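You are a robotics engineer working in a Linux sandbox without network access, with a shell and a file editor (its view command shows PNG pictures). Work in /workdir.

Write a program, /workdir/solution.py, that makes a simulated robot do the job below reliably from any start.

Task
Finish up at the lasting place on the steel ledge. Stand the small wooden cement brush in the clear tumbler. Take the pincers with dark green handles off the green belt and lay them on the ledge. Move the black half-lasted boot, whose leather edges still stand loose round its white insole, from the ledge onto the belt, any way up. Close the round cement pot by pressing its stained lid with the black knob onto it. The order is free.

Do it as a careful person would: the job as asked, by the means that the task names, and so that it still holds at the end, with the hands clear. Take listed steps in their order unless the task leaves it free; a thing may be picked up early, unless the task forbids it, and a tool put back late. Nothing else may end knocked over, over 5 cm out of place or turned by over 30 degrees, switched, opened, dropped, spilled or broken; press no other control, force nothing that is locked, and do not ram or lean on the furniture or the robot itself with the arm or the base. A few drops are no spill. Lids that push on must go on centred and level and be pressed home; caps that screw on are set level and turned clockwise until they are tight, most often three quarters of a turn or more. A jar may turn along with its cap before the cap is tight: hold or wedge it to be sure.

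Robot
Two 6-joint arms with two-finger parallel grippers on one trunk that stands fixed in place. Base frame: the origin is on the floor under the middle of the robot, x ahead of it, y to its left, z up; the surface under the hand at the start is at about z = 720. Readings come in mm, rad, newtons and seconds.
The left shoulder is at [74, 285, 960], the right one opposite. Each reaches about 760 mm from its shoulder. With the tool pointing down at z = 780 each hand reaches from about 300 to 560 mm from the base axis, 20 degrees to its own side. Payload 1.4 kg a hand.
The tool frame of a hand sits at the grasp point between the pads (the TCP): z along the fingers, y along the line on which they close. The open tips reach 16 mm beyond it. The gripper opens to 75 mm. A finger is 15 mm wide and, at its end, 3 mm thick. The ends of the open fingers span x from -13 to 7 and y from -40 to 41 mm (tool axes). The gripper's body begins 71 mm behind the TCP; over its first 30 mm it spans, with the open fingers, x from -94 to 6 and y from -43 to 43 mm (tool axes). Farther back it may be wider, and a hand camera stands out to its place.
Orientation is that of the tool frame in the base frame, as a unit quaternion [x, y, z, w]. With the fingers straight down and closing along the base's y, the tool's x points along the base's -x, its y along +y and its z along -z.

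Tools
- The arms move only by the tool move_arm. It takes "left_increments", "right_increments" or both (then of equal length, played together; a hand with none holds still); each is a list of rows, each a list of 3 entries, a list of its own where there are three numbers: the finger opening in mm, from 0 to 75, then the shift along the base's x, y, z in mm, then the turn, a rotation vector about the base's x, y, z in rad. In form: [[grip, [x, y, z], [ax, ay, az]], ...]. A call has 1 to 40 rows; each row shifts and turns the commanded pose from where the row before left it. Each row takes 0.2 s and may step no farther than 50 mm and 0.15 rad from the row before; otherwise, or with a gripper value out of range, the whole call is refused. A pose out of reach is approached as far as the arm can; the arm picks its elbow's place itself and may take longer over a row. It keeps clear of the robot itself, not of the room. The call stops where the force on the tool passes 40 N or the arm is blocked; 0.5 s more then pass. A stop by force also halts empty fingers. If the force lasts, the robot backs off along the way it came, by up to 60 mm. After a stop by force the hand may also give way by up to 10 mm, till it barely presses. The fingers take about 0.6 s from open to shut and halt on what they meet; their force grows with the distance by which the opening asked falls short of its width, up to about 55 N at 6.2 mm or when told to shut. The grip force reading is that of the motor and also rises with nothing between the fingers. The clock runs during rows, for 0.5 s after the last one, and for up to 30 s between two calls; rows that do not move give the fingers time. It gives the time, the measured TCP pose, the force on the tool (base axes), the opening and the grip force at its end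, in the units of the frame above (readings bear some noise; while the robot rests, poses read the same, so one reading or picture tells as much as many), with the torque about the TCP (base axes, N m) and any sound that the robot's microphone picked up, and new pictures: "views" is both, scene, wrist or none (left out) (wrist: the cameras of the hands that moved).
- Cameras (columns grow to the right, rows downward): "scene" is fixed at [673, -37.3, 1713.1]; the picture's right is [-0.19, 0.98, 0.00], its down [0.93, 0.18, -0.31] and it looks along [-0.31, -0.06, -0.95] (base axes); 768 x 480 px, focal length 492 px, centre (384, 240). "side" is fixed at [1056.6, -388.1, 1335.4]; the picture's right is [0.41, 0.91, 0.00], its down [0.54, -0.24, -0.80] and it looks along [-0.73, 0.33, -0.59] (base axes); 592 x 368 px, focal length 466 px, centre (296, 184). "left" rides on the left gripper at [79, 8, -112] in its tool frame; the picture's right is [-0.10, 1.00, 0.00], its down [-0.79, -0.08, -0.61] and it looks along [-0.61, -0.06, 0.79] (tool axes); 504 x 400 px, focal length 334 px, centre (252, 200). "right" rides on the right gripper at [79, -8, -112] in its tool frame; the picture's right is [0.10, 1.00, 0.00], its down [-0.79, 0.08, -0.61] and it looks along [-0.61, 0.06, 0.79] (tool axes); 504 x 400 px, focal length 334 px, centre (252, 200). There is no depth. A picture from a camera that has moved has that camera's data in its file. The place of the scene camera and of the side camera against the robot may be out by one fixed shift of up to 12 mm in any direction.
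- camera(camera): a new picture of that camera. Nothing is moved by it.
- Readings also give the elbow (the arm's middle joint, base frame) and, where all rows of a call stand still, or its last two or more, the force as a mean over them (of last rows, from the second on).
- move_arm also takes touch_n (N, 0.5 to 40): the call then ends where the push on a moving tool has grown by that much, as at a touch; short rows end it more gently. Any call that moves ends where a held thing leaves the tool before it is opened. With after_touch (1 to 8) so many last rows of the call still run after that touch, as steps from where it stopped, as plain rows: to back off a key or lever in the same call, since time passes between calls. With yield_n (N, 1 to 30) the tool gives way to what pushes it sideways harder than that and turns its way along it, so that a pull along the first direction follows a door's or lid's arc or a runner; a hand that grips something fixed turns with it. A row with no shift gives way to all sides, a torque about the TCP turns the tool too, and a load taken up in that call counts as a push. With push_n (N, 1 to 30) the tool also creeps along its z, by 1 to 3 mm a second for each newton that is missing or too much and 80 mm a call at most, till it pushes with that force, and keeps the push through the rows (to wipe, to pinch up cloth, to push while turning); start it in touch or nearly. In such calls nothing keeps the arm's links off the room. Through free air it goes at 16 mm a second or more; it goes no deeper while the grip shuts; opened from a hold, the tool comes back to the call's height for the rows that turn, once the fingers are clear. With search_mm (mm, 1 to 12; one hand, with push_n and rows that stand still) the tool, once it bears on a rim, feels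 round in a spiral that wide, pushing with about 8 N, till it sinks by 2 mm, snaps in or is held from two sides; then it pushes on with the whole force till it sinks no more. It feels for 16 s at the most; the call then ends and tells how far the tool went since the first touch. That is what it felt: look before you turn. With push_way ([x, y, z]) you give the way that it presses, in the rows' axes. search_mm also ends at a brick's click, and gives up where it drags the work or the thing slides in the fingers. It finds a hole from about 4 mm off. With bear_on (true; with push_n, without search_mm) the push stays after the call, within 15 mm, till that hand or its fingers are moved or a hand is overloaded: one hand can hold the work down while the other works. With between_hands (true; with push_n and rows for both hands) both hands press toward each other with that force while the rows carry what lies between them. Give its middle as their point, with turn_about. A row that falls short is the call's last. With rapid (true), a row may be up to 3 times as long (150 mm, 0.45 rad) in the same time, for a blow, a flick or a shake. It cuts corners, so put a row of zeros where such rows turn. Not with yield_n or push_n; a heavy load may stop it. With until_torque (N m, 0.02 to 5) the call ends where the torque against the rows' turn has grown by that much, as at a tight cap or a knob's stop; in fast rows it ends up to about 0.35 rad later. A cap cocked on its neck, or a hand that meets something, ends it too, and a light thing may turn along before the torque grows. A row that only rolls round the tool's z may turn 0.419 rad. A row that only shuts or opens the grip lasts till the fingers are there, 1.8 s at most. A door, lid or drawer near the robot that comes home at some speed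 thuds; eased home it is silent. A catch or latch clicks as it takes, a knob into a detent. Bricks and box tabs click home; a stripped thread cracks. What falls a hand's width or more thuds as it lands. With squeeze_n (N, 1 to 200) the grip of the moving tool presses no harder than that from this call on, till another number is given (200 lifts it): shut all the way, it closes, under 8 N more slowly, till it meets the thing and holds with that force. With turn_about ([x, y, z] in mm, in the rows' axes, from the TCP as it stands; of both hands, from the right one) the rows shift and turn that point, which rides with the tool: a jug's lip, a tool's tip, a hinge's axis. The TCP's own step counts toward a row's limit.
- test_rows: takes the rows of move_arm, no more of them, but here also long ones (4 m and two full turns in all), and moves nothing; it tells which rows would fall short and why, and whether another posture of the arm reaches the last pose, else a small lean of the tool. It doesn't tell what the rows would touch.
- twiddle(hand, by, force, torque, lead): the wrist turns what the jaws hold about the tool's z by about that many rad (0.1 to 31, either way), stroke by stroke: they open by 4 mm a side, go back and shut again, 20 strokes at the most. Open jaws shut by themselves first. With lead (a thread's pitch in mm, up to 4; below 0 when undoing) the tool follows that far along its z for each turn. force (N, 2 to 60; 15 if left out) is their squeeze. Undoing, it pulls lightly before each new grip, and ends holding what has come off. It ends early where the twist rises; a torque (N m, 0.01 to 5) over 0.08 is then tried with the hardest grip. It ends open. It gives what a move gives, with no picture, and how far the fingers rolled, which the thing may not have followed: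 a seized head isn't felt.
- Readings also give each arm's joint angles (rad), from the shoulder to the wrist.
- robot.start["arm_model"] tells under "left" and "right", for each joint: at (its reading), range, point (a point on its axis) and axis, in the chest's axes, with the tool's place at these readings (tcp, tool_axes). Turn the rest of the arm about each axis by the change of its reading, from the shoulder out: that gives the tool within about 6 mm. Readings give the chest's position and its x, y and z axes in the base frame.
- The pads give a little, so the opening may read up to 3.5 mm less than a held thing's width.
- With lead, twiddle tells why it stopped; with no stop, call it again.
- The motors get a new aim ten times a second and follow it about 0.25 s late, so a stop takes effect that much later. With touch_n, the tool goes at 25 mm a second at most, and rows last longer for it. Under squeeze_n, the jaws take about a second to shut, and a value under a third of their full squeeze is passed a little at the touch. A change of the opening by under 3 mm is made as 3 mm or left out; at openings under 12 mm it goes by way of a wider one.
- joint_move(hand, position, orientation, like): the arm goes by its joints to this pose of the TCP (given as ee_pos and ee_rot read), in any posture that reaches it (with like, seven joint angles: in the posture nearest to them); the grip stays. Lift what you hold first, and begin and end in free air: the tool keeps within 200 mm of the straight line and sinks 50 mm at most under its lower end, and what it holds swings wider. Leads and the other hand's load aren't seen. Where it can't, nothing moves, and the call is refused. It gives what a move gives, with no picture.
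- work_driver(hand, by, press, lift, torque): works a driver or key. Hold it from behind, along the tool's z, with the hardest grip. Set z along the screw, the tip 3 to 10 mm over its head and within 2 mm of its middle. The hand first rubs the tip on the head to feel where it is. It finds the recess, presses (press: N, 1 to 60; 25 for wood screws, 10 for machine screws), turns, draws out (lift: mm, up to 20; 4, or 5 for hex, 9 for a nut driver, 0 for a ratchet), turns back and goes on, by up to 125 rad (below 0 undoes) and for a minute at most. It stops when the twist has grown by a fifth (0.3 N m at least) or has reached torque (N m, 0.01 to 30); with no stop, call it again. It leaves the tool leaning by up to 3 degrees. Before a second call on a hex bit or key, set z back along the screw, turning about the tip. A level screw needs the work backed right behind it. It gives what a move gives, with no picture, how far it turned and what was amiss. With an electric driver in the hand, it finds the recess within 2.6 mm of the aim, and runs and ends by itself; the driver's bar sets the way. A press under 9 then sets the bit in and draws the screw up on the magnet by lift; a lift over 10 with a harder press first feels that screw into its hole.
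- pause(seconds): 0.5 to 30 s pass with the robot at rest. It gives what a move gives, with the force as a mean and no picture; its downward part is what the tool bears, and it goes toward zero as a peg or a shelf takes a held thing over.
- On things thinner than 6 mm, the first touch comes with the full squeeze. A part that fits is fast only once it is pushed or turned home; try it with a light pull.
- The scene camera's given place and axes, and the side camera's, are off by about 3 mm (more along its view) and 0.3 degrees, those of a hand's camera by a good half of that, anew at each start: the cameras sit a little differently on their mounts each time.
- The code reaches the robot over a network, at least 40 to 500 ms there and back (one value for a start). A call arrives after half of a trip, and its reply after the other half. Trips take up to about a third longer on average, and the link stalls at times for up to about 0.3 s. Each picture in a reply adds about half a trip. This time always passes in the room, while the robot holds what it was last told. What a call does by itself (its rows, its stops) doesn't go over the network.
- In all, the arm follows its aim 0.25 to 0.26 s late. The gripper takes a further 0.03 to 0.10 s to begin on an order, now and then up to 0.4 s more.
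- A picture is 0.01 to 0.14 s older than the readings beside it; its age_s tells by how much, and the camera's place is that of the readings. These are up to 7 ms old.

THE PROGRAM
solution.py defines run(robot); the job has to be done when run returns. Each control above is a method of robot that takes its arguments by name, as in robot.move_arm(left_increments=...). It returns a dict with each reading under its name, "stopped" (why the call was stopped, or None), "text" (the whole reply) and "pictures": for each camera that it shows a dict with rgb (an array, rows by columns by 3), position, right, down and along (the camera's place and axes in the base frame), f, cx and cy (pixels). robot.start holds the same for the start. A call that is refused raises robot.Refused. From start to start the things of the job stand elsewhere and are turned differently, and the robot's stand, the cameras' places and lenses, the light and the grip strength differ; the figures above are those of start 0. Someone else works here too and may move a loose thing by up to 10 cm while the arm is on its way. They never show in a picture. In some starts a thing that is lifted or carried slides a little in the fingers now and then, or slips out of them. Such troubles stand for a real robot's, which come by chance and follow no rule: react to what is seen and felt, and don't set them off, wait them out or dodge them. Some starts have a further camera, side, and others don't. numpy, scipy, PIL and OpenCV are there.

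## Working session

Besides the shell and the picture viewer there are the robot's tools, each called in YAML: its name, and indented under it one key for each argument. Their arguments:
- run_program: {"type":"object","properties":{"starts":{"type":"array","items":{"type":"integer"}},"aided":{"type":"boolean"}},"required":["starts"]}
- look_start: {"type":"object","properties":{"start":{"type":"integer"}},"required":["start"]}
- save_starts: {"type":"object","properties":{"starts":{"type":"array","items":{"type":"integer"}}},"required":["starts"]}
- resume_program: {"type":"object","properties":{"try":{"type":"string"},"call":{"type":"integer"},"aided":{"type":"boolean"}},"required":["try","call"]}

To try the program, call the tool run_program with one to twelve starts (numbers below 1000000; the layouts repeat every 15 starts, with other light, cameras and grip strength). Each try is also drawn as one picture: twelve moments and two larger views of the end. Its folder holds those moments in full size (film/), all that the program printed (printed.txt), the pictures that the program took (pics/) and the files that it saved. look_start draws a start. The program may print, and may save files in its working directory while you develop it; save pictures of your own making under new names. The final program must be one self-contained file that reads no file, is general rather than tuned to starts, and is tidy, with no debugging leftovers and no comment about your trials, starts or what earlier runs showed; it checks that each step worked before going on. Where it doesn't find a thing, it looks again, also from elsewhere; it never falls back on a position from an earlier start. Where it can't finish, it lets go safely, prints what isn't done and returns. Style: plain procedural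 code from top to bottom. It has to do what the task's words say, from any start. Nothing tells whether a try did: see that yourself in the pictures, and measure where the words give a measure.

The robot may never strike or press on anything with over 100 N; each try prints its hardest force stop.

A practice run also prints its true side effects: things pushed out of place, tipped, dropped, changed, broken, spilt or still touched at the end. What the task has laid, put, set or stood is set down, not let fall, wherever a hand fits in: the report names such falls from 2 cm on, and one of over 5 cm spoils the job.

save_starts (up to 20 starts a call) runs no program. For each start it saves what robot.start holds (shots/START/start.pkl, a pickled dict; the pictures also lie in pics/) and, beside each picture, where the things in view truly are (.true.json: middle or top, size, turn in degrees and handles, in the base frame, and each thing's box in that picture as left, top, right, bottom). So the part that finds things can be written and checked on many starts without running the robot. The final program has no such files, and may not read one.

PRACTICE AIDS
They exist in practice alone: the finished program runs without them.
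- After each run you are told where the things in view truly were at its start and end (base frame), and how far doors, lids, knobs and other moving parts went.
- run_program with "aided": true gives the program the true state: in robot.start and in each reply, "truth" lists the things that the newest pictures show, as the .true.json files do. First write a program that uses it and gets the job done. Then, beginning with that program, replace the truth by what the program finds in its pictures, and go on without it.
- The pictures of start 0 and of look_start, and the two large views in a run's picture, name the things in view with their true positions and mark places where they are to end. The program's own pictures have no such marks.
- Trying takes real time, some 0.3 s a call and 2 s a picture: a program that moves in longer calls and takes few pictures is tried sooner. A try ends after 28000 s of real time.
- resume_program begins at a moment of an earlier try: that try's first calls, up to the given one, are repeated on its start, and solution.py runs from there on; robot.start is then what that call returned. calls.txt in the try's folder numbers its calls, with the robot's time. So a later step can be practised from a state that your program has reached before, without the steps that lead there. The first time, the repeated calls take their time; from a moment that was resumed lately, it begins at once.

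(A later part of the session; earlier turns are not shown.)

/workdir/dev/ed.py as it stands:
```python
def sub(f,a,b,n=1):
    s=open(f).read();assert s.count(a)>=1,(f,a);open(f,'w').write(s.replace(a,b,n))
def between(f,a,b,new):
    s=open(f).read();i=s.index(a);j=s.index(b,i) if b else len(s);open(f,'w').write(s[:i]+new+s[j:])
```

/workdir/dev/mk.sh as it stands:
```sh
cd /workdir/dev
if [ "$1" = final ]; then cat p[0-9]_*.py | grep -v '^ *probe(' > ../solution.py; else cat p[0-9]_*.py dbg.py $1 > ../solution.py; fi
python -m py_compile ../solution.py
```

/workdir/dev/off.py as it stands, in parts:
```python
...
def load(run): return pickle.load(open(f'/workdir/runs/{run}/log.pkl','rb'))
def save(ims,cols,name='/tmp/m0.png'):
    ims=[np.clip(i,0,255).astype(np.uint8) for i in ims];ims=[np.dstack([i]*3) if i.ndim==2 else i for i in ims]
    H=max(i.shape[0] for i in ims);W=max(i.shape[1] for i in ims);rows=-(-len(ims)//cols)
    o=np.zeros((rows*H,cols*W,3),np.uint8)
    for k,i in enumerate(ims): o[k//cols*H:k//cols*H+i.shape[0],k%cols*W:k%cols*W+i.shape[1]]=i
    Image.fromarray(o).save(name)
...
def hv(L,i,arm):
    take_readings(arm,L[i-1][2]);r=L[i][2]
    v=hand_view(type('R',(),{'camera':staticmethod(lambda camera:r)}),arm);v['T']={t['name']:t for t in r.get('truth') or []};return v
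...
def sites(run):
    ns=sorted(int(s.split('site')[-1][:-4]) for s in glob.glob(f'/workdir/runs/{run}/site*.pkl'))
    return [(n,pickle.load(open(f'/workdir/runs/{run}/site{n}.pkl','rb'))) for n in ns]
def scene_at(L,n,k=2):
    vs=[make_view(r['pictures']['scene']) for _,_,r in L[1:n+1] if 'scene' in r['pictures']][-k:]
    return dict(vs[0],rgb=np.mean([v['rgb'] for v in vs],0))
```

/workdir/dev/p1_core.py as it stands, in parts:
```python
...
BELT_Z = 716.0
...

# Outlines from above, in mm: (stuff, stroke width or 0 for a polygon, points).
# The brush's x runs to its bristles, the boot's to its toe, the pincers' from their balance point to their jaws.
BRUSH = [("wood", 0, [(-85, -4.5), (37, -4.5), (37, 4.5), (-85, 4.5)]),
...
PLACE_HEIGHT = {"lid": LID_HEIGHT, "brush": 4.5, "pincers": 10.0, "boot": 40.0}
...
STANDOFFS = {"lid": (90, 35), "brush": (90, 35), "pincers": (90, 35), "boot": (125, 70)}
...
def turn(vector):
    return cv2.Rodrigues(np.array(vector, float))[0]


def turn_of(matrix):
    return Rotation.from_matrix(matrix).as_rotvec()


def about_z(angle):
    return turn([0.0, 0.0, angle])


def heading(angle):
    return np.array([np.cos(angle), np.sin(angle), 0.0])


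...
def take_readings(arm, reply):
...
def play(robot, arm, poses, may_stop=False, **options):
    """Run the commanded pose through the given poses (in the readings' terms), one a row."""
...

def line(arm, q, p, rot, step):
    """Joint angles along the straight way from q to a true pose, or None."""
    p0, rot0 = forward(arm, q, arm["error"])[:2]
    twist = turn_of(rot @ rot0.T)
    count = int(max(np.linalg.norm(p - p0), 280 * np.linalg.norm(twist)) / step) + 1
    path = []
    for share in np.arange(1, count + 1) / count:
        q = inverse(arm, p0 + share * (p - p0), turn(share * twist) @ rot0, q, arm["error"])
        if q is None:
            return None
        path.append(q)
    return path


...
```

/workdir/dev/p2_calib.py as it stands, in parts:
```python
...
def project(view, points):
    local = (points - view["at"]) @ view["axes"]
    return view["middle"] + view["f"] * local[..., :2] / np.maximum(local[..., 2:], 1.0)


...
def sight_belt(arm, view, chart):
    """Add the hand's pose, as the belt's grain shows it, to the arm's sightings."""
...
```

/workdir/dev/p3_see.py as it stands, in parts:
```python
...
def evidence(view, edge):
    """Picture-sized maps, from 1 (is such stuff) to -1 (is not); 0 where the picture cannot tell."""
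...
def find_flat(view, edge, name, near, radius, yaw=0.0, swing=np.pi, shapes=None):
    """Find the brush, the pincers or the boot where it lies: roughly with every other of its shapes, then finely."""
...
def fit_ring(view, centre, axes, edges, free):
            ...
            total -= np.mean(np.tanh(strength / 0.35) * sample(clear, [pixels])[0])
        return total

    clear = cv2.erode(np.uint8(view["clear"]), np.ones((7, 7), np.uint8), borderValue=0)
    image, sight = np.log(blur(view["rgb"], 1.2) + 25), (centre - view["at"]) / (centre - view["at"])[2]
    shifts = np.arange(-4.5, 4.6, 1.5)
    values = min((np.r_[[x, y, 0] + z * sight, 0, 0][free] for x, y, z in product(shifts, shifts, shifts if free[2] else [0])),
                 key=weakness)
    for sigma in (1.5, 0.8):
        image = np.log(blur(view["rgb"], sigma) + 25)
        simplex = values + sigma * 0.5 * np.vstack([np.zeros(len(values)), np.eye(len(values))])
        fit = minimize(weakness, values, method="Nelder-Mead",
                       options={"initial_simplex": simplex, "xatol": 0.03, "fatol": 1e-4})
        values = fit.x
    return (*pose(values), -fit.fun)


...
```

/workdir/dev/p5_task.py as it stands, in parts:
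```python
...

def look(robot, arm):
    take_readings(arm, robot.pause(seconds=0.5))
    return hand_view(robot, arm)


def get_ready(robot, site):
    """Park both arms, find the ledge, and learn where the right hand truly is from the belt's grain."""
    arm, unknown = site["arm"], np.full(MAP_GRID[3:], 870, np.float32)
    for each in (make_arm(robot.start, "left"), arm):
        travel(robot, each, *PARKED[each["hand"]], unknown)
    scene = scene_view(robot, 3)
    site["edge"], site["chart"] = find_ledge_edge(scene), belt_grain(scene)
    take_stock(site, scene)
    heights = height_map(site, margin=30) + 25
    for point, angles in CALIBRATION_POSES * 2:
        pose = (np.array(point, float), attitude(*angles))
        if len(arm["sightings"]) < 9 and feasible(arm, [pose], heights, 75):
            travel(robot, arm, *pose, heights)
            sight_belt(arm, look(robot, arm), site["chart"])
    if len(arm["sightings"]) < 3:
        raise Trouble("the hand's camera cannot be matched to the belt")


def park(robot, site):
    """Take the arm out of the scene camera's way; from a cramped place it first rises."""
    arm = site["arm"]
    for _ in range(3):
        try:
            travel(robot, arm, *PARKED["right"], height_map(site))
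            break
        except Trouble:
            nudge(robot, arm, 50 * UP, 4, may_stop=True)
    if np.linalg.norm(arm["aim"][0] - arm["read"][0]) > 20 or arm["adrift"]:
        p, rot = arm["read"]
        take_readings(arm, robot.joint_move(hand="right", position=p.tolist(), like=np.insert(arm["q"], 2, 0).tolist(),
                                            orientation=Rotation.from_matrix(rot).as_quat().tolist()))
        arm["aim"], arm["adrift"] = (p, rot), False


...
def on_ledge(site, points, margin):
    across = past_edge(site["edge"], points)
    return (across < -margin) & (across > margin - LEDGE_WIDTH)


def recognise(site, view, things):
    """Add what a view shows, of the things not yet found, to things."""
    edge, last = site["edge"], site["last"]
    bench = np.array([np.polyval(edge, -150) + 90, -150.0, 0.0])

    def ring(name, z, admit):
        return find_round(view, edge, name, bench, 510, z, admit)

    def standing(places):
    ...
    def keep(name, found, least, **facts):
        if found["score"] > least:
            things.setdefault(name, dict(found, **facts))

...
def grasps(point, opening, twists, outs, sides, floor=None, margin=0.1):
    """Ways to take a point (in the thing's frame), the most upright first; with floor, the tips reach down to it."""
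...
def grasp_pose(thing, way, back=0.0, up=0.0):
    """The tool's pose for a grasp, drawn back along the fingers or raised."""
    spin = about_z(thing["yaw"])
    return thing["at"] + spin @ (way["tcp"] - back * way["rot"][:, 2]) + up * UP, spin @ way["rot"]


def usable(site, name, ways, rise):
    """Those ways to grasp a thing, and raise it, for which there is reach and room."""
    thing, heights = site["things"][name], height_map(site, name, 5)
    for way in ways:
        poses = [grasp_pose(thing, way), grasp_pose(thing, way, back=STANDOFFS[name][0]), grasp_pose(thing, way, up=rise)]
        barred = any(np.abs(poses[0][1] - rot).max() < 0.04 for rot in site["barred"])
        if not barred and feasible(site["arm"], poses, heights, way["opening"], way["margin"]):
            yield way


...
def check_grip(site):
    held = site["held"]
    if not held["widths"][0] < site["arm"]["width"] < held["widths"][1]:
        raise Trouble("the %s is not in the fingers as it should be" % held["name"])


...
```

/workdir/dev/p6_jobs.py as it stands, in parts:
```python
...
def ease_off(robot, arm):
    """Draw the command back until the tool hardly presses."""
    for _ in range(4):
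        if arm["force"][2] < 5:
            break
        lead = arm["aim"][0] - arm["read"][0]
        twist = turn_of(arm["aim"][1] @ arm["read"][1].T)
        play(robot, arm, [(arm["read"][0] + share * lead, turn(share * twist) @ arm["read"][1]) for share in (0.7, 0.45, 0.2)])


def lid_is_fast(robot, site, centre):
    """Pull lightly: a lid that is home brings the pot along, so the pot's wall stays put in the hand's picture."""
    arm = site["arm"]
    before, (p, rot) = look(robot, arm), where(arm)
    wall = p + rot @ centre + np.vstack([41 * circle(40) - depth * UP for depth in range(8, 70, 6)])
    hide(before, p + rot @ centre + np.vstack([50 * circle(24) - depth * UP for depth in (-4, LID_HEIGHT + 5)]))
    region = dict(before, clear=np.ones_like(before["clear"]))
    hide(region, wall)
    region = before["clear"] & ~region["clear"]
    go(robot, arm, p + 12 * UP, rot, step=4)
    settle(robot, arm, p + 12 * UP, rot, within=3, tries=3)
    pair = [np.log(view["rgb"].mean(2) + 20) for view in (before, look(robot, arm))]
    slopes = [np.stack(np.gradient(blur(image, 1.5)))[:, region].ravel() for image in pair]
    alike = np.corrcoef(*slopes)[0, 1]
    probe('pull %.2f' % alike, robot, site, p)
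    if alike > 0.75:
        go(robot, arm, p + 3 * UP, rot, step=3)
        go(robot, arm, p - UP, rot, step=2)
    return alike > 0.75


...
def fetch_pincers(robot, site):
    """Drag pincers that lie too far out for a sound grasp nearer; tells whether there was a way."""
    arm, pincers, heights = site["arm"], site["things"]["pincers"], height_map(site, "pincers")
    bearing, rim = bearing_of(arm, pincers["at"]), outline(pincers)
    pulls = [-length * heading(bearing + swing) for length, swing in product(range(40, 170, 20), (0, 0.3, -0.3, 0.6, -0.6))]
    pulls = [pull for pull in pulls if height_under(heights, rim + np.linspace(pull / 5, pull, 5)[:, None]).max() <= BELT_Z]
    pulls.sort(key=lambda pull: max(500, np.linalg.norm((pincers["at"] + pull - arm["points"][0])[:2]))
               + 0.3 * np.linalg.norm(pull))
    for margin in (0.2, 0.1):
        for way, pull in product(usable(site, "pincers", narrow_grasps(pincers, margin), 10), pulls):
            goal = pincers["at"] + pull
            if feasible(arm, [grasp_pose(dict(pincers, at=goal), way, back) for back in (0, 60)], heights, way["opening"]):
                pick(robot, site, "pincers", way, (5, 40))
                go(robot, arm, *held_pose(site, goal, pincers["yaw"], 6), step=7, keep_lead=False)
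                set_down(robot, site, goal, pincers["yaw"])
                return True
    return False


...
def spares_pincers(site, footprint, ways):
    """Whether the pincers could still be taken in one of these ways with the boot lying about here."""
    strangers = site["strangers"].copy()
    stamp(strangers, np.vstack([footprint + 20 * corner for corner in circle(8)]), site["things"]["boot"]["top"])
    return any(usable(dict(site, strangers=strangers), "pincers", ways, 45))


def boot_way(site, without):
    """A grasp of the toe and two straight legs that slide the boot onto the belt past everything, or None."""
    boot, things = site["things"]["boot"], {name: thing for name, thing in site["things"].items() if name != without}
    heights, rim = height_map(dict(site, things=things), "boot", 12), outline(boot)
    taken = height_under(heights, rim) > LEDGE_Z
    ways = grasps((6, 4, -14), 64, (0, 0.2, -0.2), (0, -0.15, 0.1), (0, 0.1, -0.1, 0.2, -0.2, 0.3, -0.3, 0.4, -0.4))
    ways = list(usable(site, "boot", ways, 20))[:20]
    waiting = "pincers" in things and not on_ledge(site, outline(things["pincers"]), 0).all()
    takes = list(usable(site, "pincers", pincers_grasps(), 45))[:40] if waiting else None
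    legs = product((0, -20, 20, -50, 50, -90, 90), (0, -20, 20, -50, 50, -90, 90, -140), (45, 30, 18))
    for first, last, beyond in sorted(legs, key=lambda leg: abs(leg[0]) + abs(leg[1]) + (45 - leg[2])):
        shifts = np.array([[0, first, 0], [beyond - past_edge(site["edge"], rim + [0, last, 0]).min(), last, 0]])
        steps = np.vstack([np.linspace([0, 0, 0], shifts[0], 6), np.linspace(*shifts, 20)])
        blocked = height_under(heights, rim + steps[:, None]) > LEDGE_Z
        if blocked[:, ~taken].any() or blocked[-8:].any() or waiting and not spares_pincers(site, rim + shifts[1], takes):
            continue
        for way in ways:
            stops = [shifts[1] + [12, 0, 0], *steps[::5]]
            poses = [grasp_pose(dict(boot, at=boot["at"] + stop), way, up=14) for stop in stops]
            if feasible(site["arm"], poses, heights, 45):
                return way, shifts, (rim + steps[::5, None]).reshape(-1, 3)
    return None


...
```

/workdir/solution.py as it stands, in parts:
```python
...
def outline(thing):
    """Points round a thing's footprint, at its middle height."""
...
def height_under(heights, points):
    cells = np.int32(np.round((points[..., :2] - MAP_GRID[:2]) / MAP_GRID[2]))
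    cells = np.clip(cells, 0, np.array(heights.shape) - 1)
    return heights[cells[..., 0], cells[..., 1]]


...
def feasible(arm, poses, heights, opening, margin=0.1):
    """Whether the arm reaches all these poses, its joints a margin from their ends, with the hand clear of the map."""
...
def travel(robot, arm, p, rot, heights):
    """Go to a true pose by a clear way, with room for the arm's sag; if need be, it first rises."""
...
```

```bash
cd /workdir/dev; cat > /tmp/a.py <<'E'
exec(open('/workdir/dev/off.py').read())
def over(v,t,col=(255,0,0),k=1):
    im=cv2.resize(v['rgb'],None,fx=k,fy=k,interpolation=cv2.INTER_CUBIC)
    for st,w,pts in t['shape']:
        P=t['at']+np.c_[np.array(pts),np.zeros(len(pts))]@about_z(t['yaw']).T
        cv2.polylines(im,[np.int32((project(v,P)+.5)*k)],not w,col,1)
    return im
ims=[]
for R,n,j in(('029_start181',38,192),('029_start181',211,241)):
    L=load(R);S=dict(sites(R));s=S[n];arm=s['arm'];sc=scene_at(L,n);t=s['things']['pincers']
    px=project(sc,t['at'][None])[0].astype(int);print(t['at'],t['yaw'],px)
    def crop(im): return im[3*max(px[1]-67,0):3*(px[1]+67),3*max(px[0]-84,0):3*(px[0]+84)]
    e=evidence(sc,s['edge']);v=hv(L,j,arm)
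    ims+=[crop(over(sc,t,k=3)),crop(cv2.resize(np.float32(e['steel']*127+127),None,fx=3,fy=3)),over(v,t)]
save(ims,3)
E
python /tmp/a.py
```

```text
[ 588.9 -120.   726. ] -0.26219935178733467 [441 315]
[ 553.7 -399.   726. ] 0.755398163397448 [354 431]
```

View /tmp/m0.png

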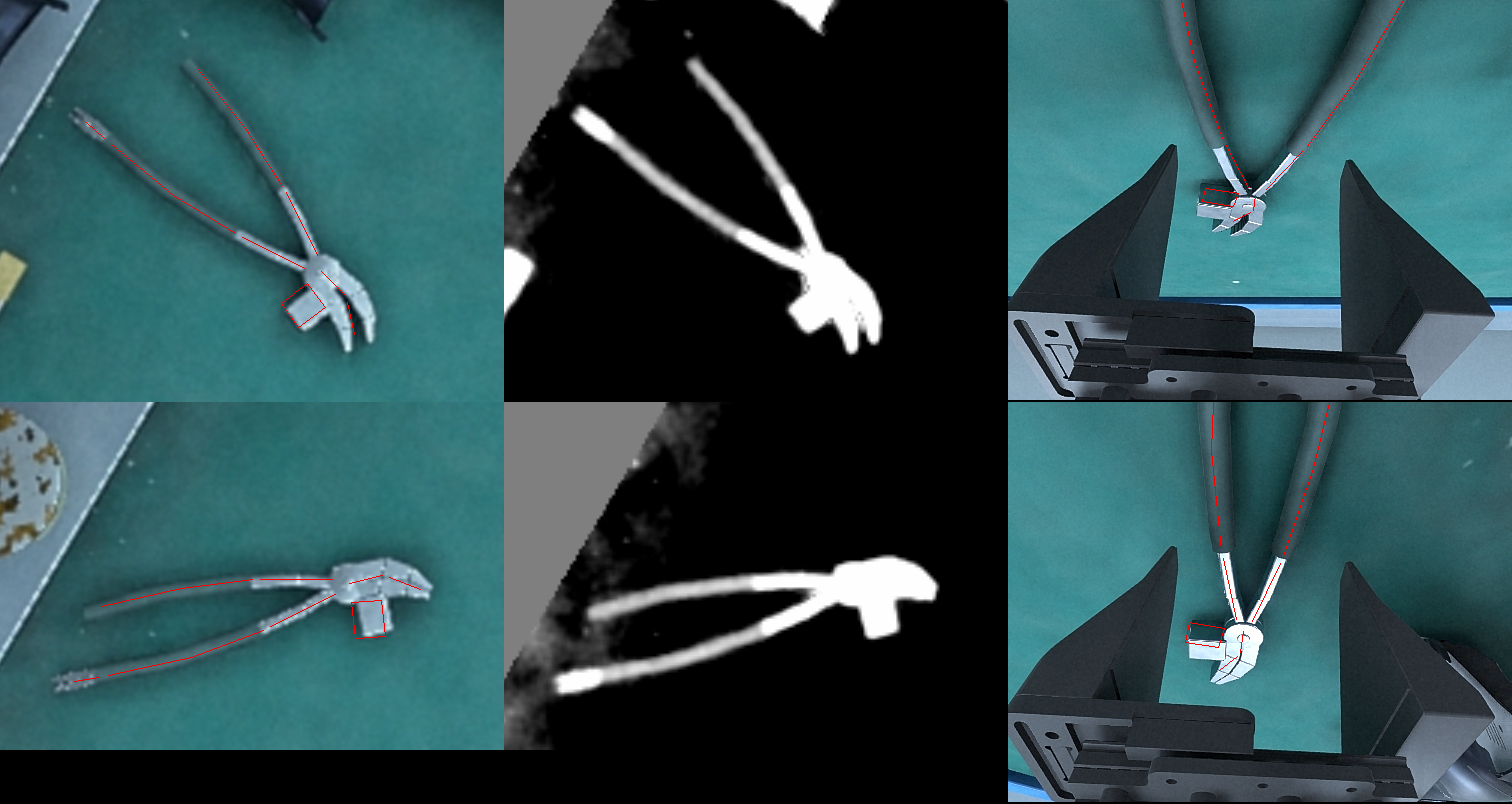

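```bash
cd /workdir/dev; cat p2_calib.py; sh mk.sh final; python -m pyflakes ../solution.py 2>/dev/null; awk 'length>120{print FILENAME": "FNR": "length}' ../solution.py | wc -l; awk 'length>125' ../solution.py; wc ../solution.py
```

```text
# ---------------------------------------------------------------- cameras

def blur(image, sigma):
    return cv2.GaussianBlur(np.float32(image), (0, 0), sigma)


def make_view(picture):
    axes = Rotation.from_matrix(np.c_[picture["right"], picture["down"], picture["along"]]).as_matrix()
    return {"rgb": np.float32(picture["rgb"]), "at": np.array(picture["position"], float), "axes": axes,
            "f": picture["f"], "middle": np.array([picture["cx"], picture["cy"]]) - 0.5,
            "clear": np.ones(picture["rgb"].shape[:2], bool), "soften": 0.3}


def project(view, points):
    local = (points - view["at"]) @ view["axes"]
    return view["middle"] + view["f"] * local[..., :2] / np.maximum(local[..., 2:], 1.0)


def pixel_rays(view):
    rows, columns = np.indices(view["clear"].shape)
    flat = (np.dstack([columns, rows]) - view["middle"]) / view["f"]
    return np.dstack([flat, np.ones(rows.shape)]) @ view["axes"].T


def grid_to_picture(view, grid, z):
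    """Homography from a level grid (x0, y0, cell, rows along x, columns along y) to the picture."""
    x0, y0, cell = grid[:3]
    lens = np.array([[view["f"], 0, view["middle"][0]], [0, view["f"], view["middle"][1]], [0, 0, 1]])
    return lens @ view["axes"].T @ np.c_[[0, cell, 0], [cell, 0, 0], np.array([x0, y0, z]) - view["at"]]


def flatten(view, image, grid, z):
    """The image as seen from straight above, true to scale at the height z."""
    return cv2.warpPerspective(np.float32(image), grid_to_picture(view, grid, z), (grid[4], grid[3]),
                               flags=cv2.INTER_LINEAR | cv2.WARP_INVERSE_MAP)


def grid_points(grid, z):
    x, y = np.meshgrid(grid[0] + grid[2] * np.arange(grid[3]), grid[1] + grid[2] * np.arange(grid[4]), indexing="ij")
    return np.stack([x, y, np.full_like(x, z)], -1)


def greenness(view):
    """About 1 on the bare belt and about 0 on anything grey, black or brown."""
    if "green" not in view:
        rgb = blur(view["rgb"], 0.7) + 6
        over_red, over_blue = np.log(rgb[..., 1] / rgb[..., 0]), np.log(rgb[..., 1] / rgb[..., 2])
        sure = (over_red > 0.35) & (over_blue > -0.2) & (over_blue < 0.4) & (rgb[..., 1] > 45)
        if sure.sum() < 200:
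            view["green"] = np.zeros_like(over_red)
        else:
            hue = np.clip(2.5 - np.abs(over_blue - np.median(over_blue[sure])) / 0.1, 0, 1)
            light = np.clip(rgb[..., 1] / np.median(rgb[..., 1][sure]) * 5 - 1.5, 0, 1)
            view["green"] = np.clip(over_red / np.median(over_red[sure]), 0, 1) * hue * light
    return view["green"]


# ---------------------------------------------------------------- calibration by the belt's grain

BELT_GRID = (340.0, -720.0, 2.0, 320, 480)


def belt_grain(view):
    """The belt's fine mottling on BELT_GRID, and where it is seen."""
    if "bare" not in view:
        other = np.uint8(greenness(view) < 0.55)
        _, labels, stats, _ = cv2.connectedComponentsWithStats(other)
        view["bare"] = (other == 0) | (stats[:, cv2.CC_STAT_AREA] < 40)[labels]
        view["light"] = np.log(blur(view["rgb"] @ np.float32([0.25, 0.45, 0.3]), view["soften"]) + 3)
    seen = np.uint8(flatten(view, view["bare"], BELT_GRID, BELT_Z) > 0.99)
    seen = np.float32(cv2.erode(seen, np.ones((7, 7), np.uint8)))
    grain, weight = flatten(view, view["light"], BELT_GRID, BELT_Z) * seen, blur(seen, 6) + 1e-4
    for _ in range(2):
        grain = grain - seen * blur(grain, 6) / weight
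    return np.tanh(blur(grain, 1) / (blur(seen, 1) + 1e-4) / 0.04) * seen, seen


def swung(view, shift, twist, pivot):
    rot = turn(twist)
    return dict(view, at=pivot + rot @ (view["at"] - pivot) + shift, axes=rot @ view["axes"])


def match_roughly(view, chart, tcp, spread):
    """Try turns of the hand about the TCP, and all small shifts, for the best fit to the chart."""
    grain, seen = belt_grain(view)
    points = grid_points(BELT_GRID, BELT_Z)
    near = seen * chart[1] * (np.linalg.norm(points - view["at"], axis=2) < 1.7 * (view["at"][2] - BELT_Z))
    if near.sum() < 3500:
        return None
    cells, slack = np.argwhere(near), 16
    low, high = cells.min(0), cells.max(0) + 1
    window = (*points[tuple(low)][:2], BELT_GRID[2], *(high - low))
    around = np.pad(chart[0], slack)[low[0]:high[0] + 2 * slack, low[1]:high[1] + 2 * slack]
    to_grid = np.linalg.inv(grid_to_picture(view, BELT_GRID, BELT_Z))
    best = (-1.0, None)
    steps = [np.arange(-(spread // size), spread // size + 1) * size for size in (2.5, 2.0, 1.5)]
    for twist in np.radians(np.stack(np.meshgrid(*steps), -1).reshape(-1, 3)):
        trial = swung(view, 0, twist, tcp)
        patch = cv2.warpPerspective(grain * near, to_grid @ grid_to_picture(trial, window, BELT_Z),
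                                    (window[4], window[3]), flags=cv2.INTER_LINEAR | cv2.WARP_INVERSE_MAP)
        _, score, _, (column, row) = cv2.minMaxLoc(cv2.matchTemplate(around, patch, cv2.TM_CCORR_NORMED))
        if score > best[0]:
            best = (score, swung(trial, BELT_GRID[2] * np.array([row - slack, column - slack, 0]), [0, 0, 0], tcp))
    return best[1]


def match_finely(view, chart):
    """Gauss-Newton fit of the camera's pose to the chart; None unless the grain agrees."""
    points, chart_slope = grid_points(BELT_GRID, BELT_Z), np.stack(np.gradient(chart[0], BELT_GRID[2]), -1)
    for _ in range(12):
        grain, seen = belt_grain(view)
        both = cv2.erode(np.uint8(seen * chart[1]), np.ones((3, 3), np.uint8)) > 0
        if both.sum() < 6000:
            return None
        grain = grain * chart[0][both].std() / grain[both].std()
        rays = points[both] - view["at"]
        moves = np.stack([np.broadcast_to(e, rays.shape) for e in np.eye(3)] + [np.cross(e, rays) for e in np.eye(3)], 1)
        moves = moves[..., :2] - rays[:, None, :2] * moves[..., 2:] / rays[:, None, 2:]
        slope = (chart_slope + np.stack(np.gradient(grain, BELT_GRID[2]), -1))[both] / 2
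        jac, miss = np.einsum("nkd,nd->nk", moves, slope), (grain - chart[0])[both]
        weighted = jac / (1 + (miss / (2 * miss.std())) ** 2)[:, None]
        step = 1.5 * np.linalg.solve(weighted.T @ jac, weighted.T @ miss)
        view = swung(view, step[:3], step[3:], view["at"])
        if np.linalg.norm(step[:3]) < 0.05:
            break
    return view if np.corrcoef(grain[both], chart[0][both])[0, 1] > 0.42 else None


def fit_errors(arm):
    """Fit the arm's errors to its sightings; returns how far off each sighting remains (mm)."""
    def misses(scaled):
        out = [scaled]
        for q, p_seen, rot_seen in arm["sightings"]:
            p, rot = forward(arm, q, scaled * ERROR_SPREAD)[:2]
            out += [p_seen - p, cv2.Rodrigues(rot_seen @ rot.T)[0].ravel() * 250]
        return np.concatenate(out)

    fit = least_squares(misses, arm["error"] / ERROR_SPREAD, loss="soft_l1", f_scale=2.0, ftol=1e-4)
    arm["error"] = fit.x * ERROR_SPREAD
    return np.linalg.norm(fit.fun[len(ERROR_SPREAD):].reshape(-1, 6), axis=1)


def hide(view, points):
    """Mark what lies behind the hull of these points as not seen."""
    hull = cv2.convexHull(np.int32(project(view, points)))
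    view["clear"] = cv2.fillConvexPoly(np.uint8(view["clear"]), hull, 0) > 0


def hand_view(robot, arm):
    """A new picture of the hand's camera, placed where that camera truly is, with the gripper marked."""
    view = make_view(robot.camera(camera=arm["hand"])["pictures"][arm["hand"]])
    p, rot = arm["read"]
    view["mount"], view["mount_axes"], view["soften"] = (view["at"] - p) @ rot, rot.T @ view["axes"], 0.8
    finger = np.array([(4, -2, 18), (4, 6, 18), (-15, -2, 18), (7, -2, -66), (7, 32, -66), (7, 30, -45), (-55, -2, -66)])
    for side in (1, -1):
        hide(view, p + ((finger + [0, arm["width"] / 2, 0]) * [1, side, 1]) @ rot.T)
    view["clear"][290:] = False
    return place_view(view, arm)


def place_view(view, arm):
    p, rot = where(arm)
    view["at"], view["axes"] = p + rot @ view["mount"], rot @ view["mount_axes"]
    return view


def sight_belt(arm, view, chart):
    """Add the hand's pose, as the belt's grain shows it, to the arm's sightings."""
    spread = (8.0, 4.0, 2.0)[len(arm["sightings"])] if len(arm["sightings"]) < 3 else 0.0
    found = match_roughly(view, chart, where(arm)[0], spread)
    found = found and match_finely(found, chart)
    if found:
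        rot = found["axes"] @ view["mount_axes"].T
        arm["sightings"].append((arm["q"], found["at"] - rot @ view["mount"], rot))
        fit_errors(arm)
    return found


def scene_view(robot, frames=1):
    views = [make_view(robot.camera(camera="scene")["pictures"]["scene"]) for _ in range(frames)]
    return dict(views[0], rgb=np.mean([view["rgb"] for view in views], 0))

16
    values = min((np.r_[[x, y, 0] + z * sight, 0, 0][free] for x, y, z in product(shifts, shifts, shifts if free[2] else [0])),
        keep("pincers", find_flat(view, edge, "pincers", last["pincers"]["at"], 40, last["pincers"]["yaw"], 0.6), 0.5, top=739.0)
        play(robot, arm, [(arm["read"][0] + share * lead, turn(share * twist) @ arm["read"][1]) for share in (0.7, 0.45, 0.2)])
              if feasible(site["arm"], [grasp_pose({"at": at, "yaw": yaw}, standing, back) for back in (0, 90)], heights, 28, 0.2)]
 1541  9803 77115 ../solution.py
```

```bash
cd /workdir/dev; for f in p*.py; do awk -v f=$f 'length>120 && !/^ *probe\(/{print f":"FNR": "$0}' $f; done; grep -c joint_move /workdir/runs/02*/calls.txt | grep -v ':0'; cat /workdir/runs/02[2-9]*/printed.txt | sed 's/row [0-9]*/row N/' | sort | uniq -c | sort -rn
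```

```text
p1_core.py:18: # Likely size of an arm's errors: joint zeros, tool turn, tool shift, base shift, sag of three joints, give at a stretch.
p2_calib.py:118:         moves = np.stack([np.broadcast_to(e, rays.shape) for e in np.eye(3)] + [np.cross(e, rays) for e in np.eye(3)], 1)
p2_calib.py:155:     finger = np.array([(4, -2, 18), (4, 6, 18), (-15, -2, 18), (7, -2, -66), (7, 32, -66), (7, 30, -45), (-55, -2, -66)])
p3_see.py:190:     values = min((np.r_[[x, y, 0] + z * sight, 0, 0][free] for x, y, z in product(shifts, shifts, shifts if free[2] else [0])),
p5_task.py:8: CALIBRATION_POSES = [((450, -320, 920), (0, 0.25)), ((430, -260, 890), (0.1, 0.3, 0, 0.3)), ((580, -300, 890), (0, 0.75)),
p5_task.py:100:         keep("pincers", find_flat(view, edge, "pincers", last["pincers"]["at"], 40, last["pincers"]["yaw"], 0.6), 0.5, top=739.0)
p5_task.py:221:         poses = [grasp_pose(thing, way), grasp_pose(thing, way, back=STANDOFFS[name][0]), grasp_pose(thing, way, up=rise)]
p6_jobs.py:23:     """Lower the lid onto the pot and press it; while it only rides on the rim, circle it in. Tells whether it snapped."""
p6_jobs.py:65:         play(robot, arm, [(arm["read"][0] + share * lead, turn(share * twist) @ arm["read"][1]) for share in (0.7, 0.45, 0.2)])
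p6_jobs.py:154:     return grasps((-52, 0, 0), 28, [np.pi], (-0.55, -0.45), (0, 0.1, -0.1, 0.2, -0.2, 0.3, -0.3), -PLACE_HEIGHT["brush"])
p6_jobs.py:213:               if feasible(site["arm"], [grasp_pose({"at": at, "yaw": yaw}, standing, back) for back in (0, 90)], heights, 28, 0.2)]
p6_jobs.py:245:     pulls = [-length * heading(bearing + swing) for length, swing in product(range(40, 170, 20), (0, 0.3, -0.3, 0.6, -0.6))]
p6_jobs.py:246:     pulls = [pull for pull in pulls if height_under(heights, rim + np.linspace(pull / 5, pull, 5)[:, None]).max() <= BELT_Z]
p6_jobs.py:252:             if feasible(arm, [grasp_pose(dict(pincers, at=goal), way, back) for back in (0, 60)], heights, way["opening"]):
p6_jobs.py:317:         if blocked[:, ~taken].any() or blocked[-8:].any() or waiting and not spares_pincers(site, rim + shifts[1], takes):
p6_jobs.py:356:     if "pincers" not in things or "pincers" in site["fallen"] or not on_ledge(site, outline(things["pincers"]), 0).all():
/workdir/runs/021_start130/calls.txt:1
/workdir/runs/023_start153/calls.txt:1
/workdir/runs/026_start158/calls.txt:1
     30 Trouble in moving the boot onto the belt: there is no room for the boot on the belt
     24 All done.
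     12 Trouble in standing the brush in the tumbler: the arm stopped: stopped in row N (right hand): the held thing left the tool; the commanded pose is now the measured one
      9 Trouble in laying the pincers on the ledge: the pincers cannot be seen where expected
      8 Trouble in standing the brush in the tumbler: the tumbler has moved
      7 Trouble in laying the pincers on the ledge: the arm stopped: stopped in row N (right hand): the held thing left the tool; the commanded pose is now the measured one
      6 Trouble in standing the brush in the tumbler: the brush is out of reach
      6 Trouble in laying the pincers on the ledge: the pincers has moved
      5 Trouble in moving the boot onto the belt: the fingers do not get down round the pincers
      5 Trouble in laying the pincers on the ledge: there is no place for the pincers
      3 Trouble in moving the boot onto the belt: the arm stopped: stopped in row N (right hand): the held thing left the tool; the commanded pose is now the measured one
      3 Trouble in laying the pincers on the ledge: the fingers do not get down round the pincers
      3 Not done: laying the pincers on the ledge
      2 Trouble in moving the boot onto the belt: a pose is out of reach
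      2 Not done: standing the brush in the tumbler; moving the boot onto the belt
      1 the pincers cannot be seen where expected
      1 Trouble in standing the brush in the tumbler: the brush has moved
      1 Trouble in moving the boot onto the belt: the pincers is not in the fingers as it should be
      1 Trouble in laying the pincers on the ledge: there is no clear way
      1 Traceback (most recent call last):
      1 StopIteration
      1 Not done: standing the brush in the tumbler; moving the boot onto the belt; laying the pincers on the ledge
      1 Not done: closing the cement pot; standing the brush in the tumbler; moving the boot onto the belt; laying the pincers on the ledge
      1 8 1.0 42.0 [11. -7.] 1 | up 42.0 [ 14. -16.] 1 | 5s 42.0 [ 14. -16.] 1 | 
      1 270.8 [ 633. -156.  786.] 0.0 0 (array([ -7.6,  -1.7, -62.2]), 1) 
      1 267.4 [ 633. -156.  786.] 0.0 -1 (array([ -7.6,  -1.7, -62.2]), 1) 
      1 264.0 [ 633. -156.  786.] 0.0 0 (array([ -7.6,  -1.7, -62.2]), 1) 
      1 260.5 [ 633. -156.  786.] 0.0 0 (array([ -7.6,  -1.7, -62.2]), 1) 
      1 26 1.0 31.5 [-10.  -5.] 1 | ng left the tool; the commanded pose is now the measured one
      1 257.0 [ 634. -156.  788.] 0.0 -3 (array([ -8.8,  -2.3, -63.7]), 1) stopped in r
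      1 254.8 [ 621. -160.  749.] 42.8 -7 (array([  1.2,   3.4, -12. ]), 7) 
      1 252.7 [ 622. -160.  735.] 42.8 -7 (array([  1.2,   3.2, -10.4]), 2) 
      1 250.7 [ 634. -158.  733.] 42.8 -5 (array([ 1.4,  3.9, -9.3]), 1) 
      1 248.7 [ 644. -156.  732.] 42.8 -4 (array([ 1.8,  3.6, -8. ]), 1) 
      1 246.7 [ 648. -156.  731.] 42.8 -1 (array([ 2.3,  4.6, -6.7]), 1) 
      1 244.7 [ 647. -155.  730.] 42.8 6 (array([ 2.6,  4.1, -5.8]), 1) 
      1 20 1.0 32.7 [-7. -5.] 1 | up 32.7 [ -4. -11.] 1 | 5s 32.7 [ -4. -11.] 1 | 
      1 14 1.0 40.8 [ 2. -5.] 1 | up 32.4 [ -1. -18.] 8 | 5s 32.4 [ -1. -18.] 8 | 
      1 0 1.0 44.1 [19. -6.] 1 | up 44.1 [ 20. -10.] 1 | 5s 44.1 [ 20. -10.] 1 | 
      1   File "solution.py", line 1573, in run
      1   File "<frozen runpy>", line 88, in _run_code
      1   File "<frozen runpy>", line 203, in _run_module_as_main
      1     way=next(usable(site,'pincers',grasps((x,0,0),75,(0,np.pi),(0,.1,-.1),(0,),-10,0.2),45))
      1 
```

```bash
cd /workdir/dev; cat > /tmp/e.py <<'E'
exec(open('ed.py').read())
sub('p1_core.py',"# Likely size of an arm's errors: joint zeros, tool turn, tool shift, base shift, sag of three joints, give at a stretch.",
 "# Likely size of an arm's errors: joint zeros, tool turn and shift, base shift, sag of three joints, give at a stretch.")
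sub('p2_calib.py','''        moves = np.stack([np.broadcast_to(e, rays.shape) for e in np.eye(3)] + [np.cross(e, rays) for e in np.eye(3)], 1)
''','''        moves = np.hstack([np.broadcast_to(np.eye(3), (len(rays), 3, 3)), np.cross(np.eye(3), rays[:, None])])
''')
sub('p2_calib.py','''    finger = np.array([(4, -2, 18), (4, 6, 18), (-15, -2, 18), (7, -2, -66), (7, 32, -66), (7, 30, -45), (-55, -2, -66)])
''','')
sub('p2_calib.py','((finger + [0,','((FINGER + [0,')
sub('p1_core.py','''
# Outlines from above''','''# Corners of a finger, in tool axes from its pad.
FINGER = np.array([(4, -2, 18), (4, 6, 18), (-15, -2, 18), (7, -2, -66), (7, 32, -66), (7, 30, -45), (-55, -2, -66)])

# Outlines from above''')
between('p3_see.py','    values = min((np.r_','    for sigma in (1.5','''    guesses = product(shifts, shifts, shifts if free[2] else [0])
    values = min((np.r_[[x, y, 0] + z * sight, 0, 0][free] for x, y, z in guesses), key=weakness)
''')
between('p5_task.py','CALIBRATION_POSES = ','def look(','''CALIBRATION_POSES = [((450, -320, 920), (0, 0.25)), ((430, -260, 890), (0.1, 0.3, 0, 0.3)),
                     ((580, -300, 890), (0, 0.75)), ((590, -330, 880), (0, 0.8, 0, 1.4)),
                     ((540, -330, 850), (0, 0.45, 0, 1.2)), ((530, -330, 890), (0, 0.02)),
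                     ((350, -370, 890), (-0.1, 0.25)), ((520, -60, 900), (0.6, 0.8, 0, -1.4)),
                     ((400, -100, 900), (0.6, 0.25, 0, -1.0)), ((420, -330, 930), (0, 0.1)),
                     ((560, -200, 930), (0.2, 0.2))]


''')
sub('p5_task.py','''def get_ready(robot, site):''','''def look_from(robot, arm, pose, heights):
    """The hand's view from a pose, or from wherever the hand got to on its way there."""
    try:
        travel(robot, arm, *pose, heights)
    except Trouble as trouble:
        print("Trouble in going for a look: %s" % trouble)
    return look(robot, arm)


def get_ready(robot, site):''')
sub('p5_task.py','''            travel(robot, arm, *pose, heights)
            sight_belt(arm, look(robot, arm), site["chart"])
''','''            sight_belt(arm, look_from(robot, arm, pose, heights), site["chart"])
''')
sub('p5_task.py','''            travel(robot, arm, *pose, heights)
            recognise(site, look(robot, arm), site["things"])
''','''            recognise(site, look_from(robot, arm, pose, heights), site["things"])
''')
between('p5_task.py','''    if np.linalg.norm(arm["aim"][0] - arm["read"][0]) > 20''','# ------------------------------------------------------------','''    if np.linalg.norm(arm["aim"][0] - arm["read"][0]) > 20 or arm["adrift"]:
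        reset_command(robot, arm)


''')
sub('p1_core.py','''def line(arm, q, p, rot, step):''','''def reset_command(robot, arm):
    """Where rows fell short the commanded pose is not known; set it to the measured one."""
    p, rot = arm["read"]
    try:
        reply = robot.joint_move(hand=arm["hand"], position=p.tolist(), like=np.insert(arm["q"], 2, 0).tolist(),
                                 orientation=Rotation.from_matrix(rot).as_quat().tolist())
        take_readings(arm, reply)
    except robot.Refused as refusal:
        print("Trouble in resetting the arm's command: %s" % refusal)
    arm["aim"], arm["adrift"] = (p, rot), False


def line(arm, q, p, rot, step):''')
sub('p5_task.py','''        keep("pincers", find_flat(view, edge, "pincers", last["pincers"]["at"], 40, last["pincers"]["yaw"], 0.6), 0.5, top=739.0)
''','''        found = find_flat(view, edge, "pincers", last["pincers"]["at"], 40, last["pincers"]["yaw"], 0.6)
        keep("pincers", found, 0.5, top=739.0)
''')
sub('p5_task.py','''        poses = [grasp_pose(thing, way), grasp_pose(thing, way, back=STANDOFFS[name][0]), grasp_pose(thing, way, up=rise)]
''','''        poses = [grasp_pose(thing, way, back, up) for back, up in ((0, 0), (STANDOFFS[name][0], 0), (0, rise))]
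''')
sub('p5_task.py','"the %s is not in the fingers as it should be"','"the fingers do not hold the %s as they should"')
sub('p6_jobs.py','"""Lower the lid onto the pot and press it; while it only rides on the rim, circle it in. Tells whether it snapped."""',
 '"""Press the lid onto the pot; while it only rides on the rim, circle it in. Tells whether it snapped home."""')
between('p6_jobs.py','''        lead = arm["aim"][0] - arm["read"][0]
        twist''','def lid_is_fast','''        p, rot = arm["read"]
        lead, twist = arm["aim"][0] - p, turn_of(arm["aim"][1] @ rot.T)
        play(robot, arm, [(p + share * lead, turn(share * twist) @ rot) for share in (0.7, 0.45, 0.2)])


''')
sub('p6_jobs.py','''    return grasps((-52, 0, 0), 28, [np.pi], (-0.55, -0.45), (0, 0.1, -0.1, 0.2, -0.2, 0.3, -0.3), -PLACE_HEIGHT["brush"])
''','''    sides = (0, 0.1, -0.1, 0.2, -0.2, 0.3, -0.3)
    return grasps((-52, 0, 0), 28, [np.pi], (-0.55, -0.45), sides, -PLACE_HEIGHT["brush"])
''')
sub('p5_task.py','''def usable(site, name, ways, rise):''','''def graspable(site, at, yaw, way, back, heights, margin=0.1):
    """Whether a thing lying at a place could be taken in this way, coming from back along the fingers."""
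    poses = [grasp_pose({"at": at, "yaw": yaw}, way, distance) for distance in (0, back)]
    return feasible(site["arm"], poses, heights, way["opening"], margin)


def usable(site, name, ways, rise):''')
sub('p6_jobs.py','''              if feasible(site["arm"], [grasp_pose({"at": at, "yaw": yaw}, standing, back) for back in (0, 90)], heights, 28, 0.2)]''',
'''              if graspable(site, at, yaw, standing, 90, heights, 0.2)]''')
between('p6_jobs.py','''    pulls = [-length * heading''','''    pulls.sort(''','''    swings, shares = (0, 0.3, -0.3, 0.6, -0.6), np.linspace(0.2, 1, 5)[:, None, None]
    pulls = [-length * heading(bearing + swing) for length, swing in product(range(40, 170, 20), swings)]
    pulls = [pull for pull in pulls if height_under(heights, rim + shares * pull).max() <= BELT_Z]
''')
sub('p6_jobs.py','''            if feasible(arm, [grasp_pose(dict(pincers, at=goal), way, back) for back in (0, 60)], heights, way["opening"]):''',
'''            if graspable(site, goal, pincers["yaw"], way, 60, heights):''')
sub('p6_jobs.py','''        if blocked[:, ~taken].any() or blocked[-8:].any() or waiting and not spares_pincers(site, rim + shifts[1], takes):
            continue
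''','''        if blocked[:, ~taken].any() or blocked[-8:].any():
            continue
        if waiting and not spares_pincers(site, rim + shifts[1], takes):
            continue
''')
sub('p6_jobs.py','''    waiting = "pincers" in things and not on_ledge(site, outline(things["pincers"]), 0).all()
''','''    waiting = "pincers" in things and not lies_on_ledge(site, things["pincers"])
''')
sub('p6_jobs.py','''or not on_ledge(site, outline(things["pincers"]), 0).all():''','''or not lies_on_ledge(site, things["pincers"]):''')
sub('p5_task.py','''def recognise(site, view, things):''','''def lies_on_ledge(site, thing):
    return on_ledge(site, outline(thing), 0).all()


def recognise(site, view, things):''')
E
python /tmp/e.py; for f in p*.py; do awk -v f=$f 'length>120 && !/^ *probe\(/{print f":"FNR": "$0}' $f; done
python - <<'E'
import numpy as np
rays=np.random.rand(5,3)
a=np.stack([np.broadcast_to(e, rays.shape) for e in np.eye(3)] + [np.cross(e, rays) for e in np.eye(3)], 1)
b=np.hstack([np.broadcast_to(np.eye(3), (len(rays), 3, 3)), np.cross(np.eye(3), rays[:, None])])
print(np.abs(a-b).max())
E
sh mk.sh final; python - <<'E'
import ast,re
s=open('/workdir/solution.py').read();t=ast.parse(s)
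names=[n.name for n in t.body if isinstance(n,(ast.FunctionDef,ast.ClassDef))]+[x.id for n in t.body if isinstance(n,ast.Assign) for tg in n.targets for x in ast.walk(tg) if isinstance(x,ast.Name)]
print([n for n in names if len(re.findall(r'\b'+n+r'\b',s))<2])
for f in ast.walk(t):
    if isinstance(f,ast.FunctionDef):
        st={x.id for x in ast.walk(f) if isinstance(x,ast.Name) and isinstance(x.ctx,ast.Store)}|{a.arg for a in f.args.args}
        ld={x.id for x in ast.walk(f) if isinstance(x,ast.Name) and isinstance(x.ctx,ast.Load)}
        if st-ld-{'_'}: print(f.name,st-ld-{'_'})
E
python t_seq.py
```

```text
0.0
['run']
0 pin t0.4 o54 m0.2->[559, -191] | pin t0.2 o75 m0.2->[520, -420] | boo t0.1 o64 m0.1->[508, -256] | pin t0.0 o75 m0.2->[315, -260] 5s
1 pin t0.4 o75 m0.2->[315, 180] | boo t0.1 o64 m0.1->[508, -256] 2s
2 pin t0.76 o54 m0.2->[536, -190] | pin t0.1 o75 m0.2->[270, 140] | boo t0.1 o64 m0.1->[508, -276] 4s
3 pin t0.4 o75 m0.2->[520, -420] | boo t0.1 o64 m0.1->[508, -256] | pin t0.0 o75 m0.2->[315, -200] 3s
4 pin t0.4 o75 m0.2->[590, -500] | boo t0.0 o64 m0.1->[558, -306] | pin t0.4 o75 m0.2->[365, -300] 3s
5 pin t0.2 o36 m0.2->[555, -159] | pin t0.06 o75 m0.2->[550, -420] | boo t0.0 o64 m0.1->[558, -206] | pin t0.0 o75 m0.2->[380, -200] 6s
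6 pin t0.12 o36 m0.2->[543, -235] | pin t0.0 o75 m0.2->[550, -460] | boo t0.0 o64 m0.1->[558, -256] | pin t0.1 o75 m0.2->[365, -220] 7s
7 boo t0.1 o64 m0.1->[508, -396] | pin t0.4 o75 m0.2->[315, -140] 1s
8 pin t0.6 o54 m0.2->[614, -198] | pin t0.4 o75 m0.2->[520, -440] | boo t0.1 o64 m0.1->[508, -256] | pin t0.1 o75 m0.2->[315, -300] 5s
9 pin t0.4 o75 m0.2->[540, -440] | boo t0.1 o64 m0.1->[508, -256] | pin t0.2 o75 m0.2->[315, -300] 2s
10 pin t0.2 o75 m0.2->[490, -400] | boo t0.3 o64 m0.1->[458, -256] | pin t0.0 o75 m0.2->[265, -220] 3s
11 boo t0.15 o64 m0.1->[508, -446] | pin t0.4 o75 m0.2->[315, -200] 1s
12 pin t0.12 o36 m0.2->[532, -141] | pin t0.0 o75 m0.2->[550, -420] | boo t0.0 o64 m0.1->[558, -206] | pin t0.0 o75 m0.2->[365, -300] 7s
13 pin t0.6 o54 m0.2->[620, -157] | pin t0.4 o54 m0.2->[594, -187] | pin t0.3 o75 m0.2->[540, -420] | boo t0.1 o64 m0.1->[508, -306] | pin t0.1 o75 m0.2->[315, -240] 8s
14 boo t0.1 o64 m0.1->[508, -446] | pin t0.2 o75 m0.2->[315, -160] 1s
```

```bash
cd /workdir/dev; sh mk.sh
```

```text
(no output)
```

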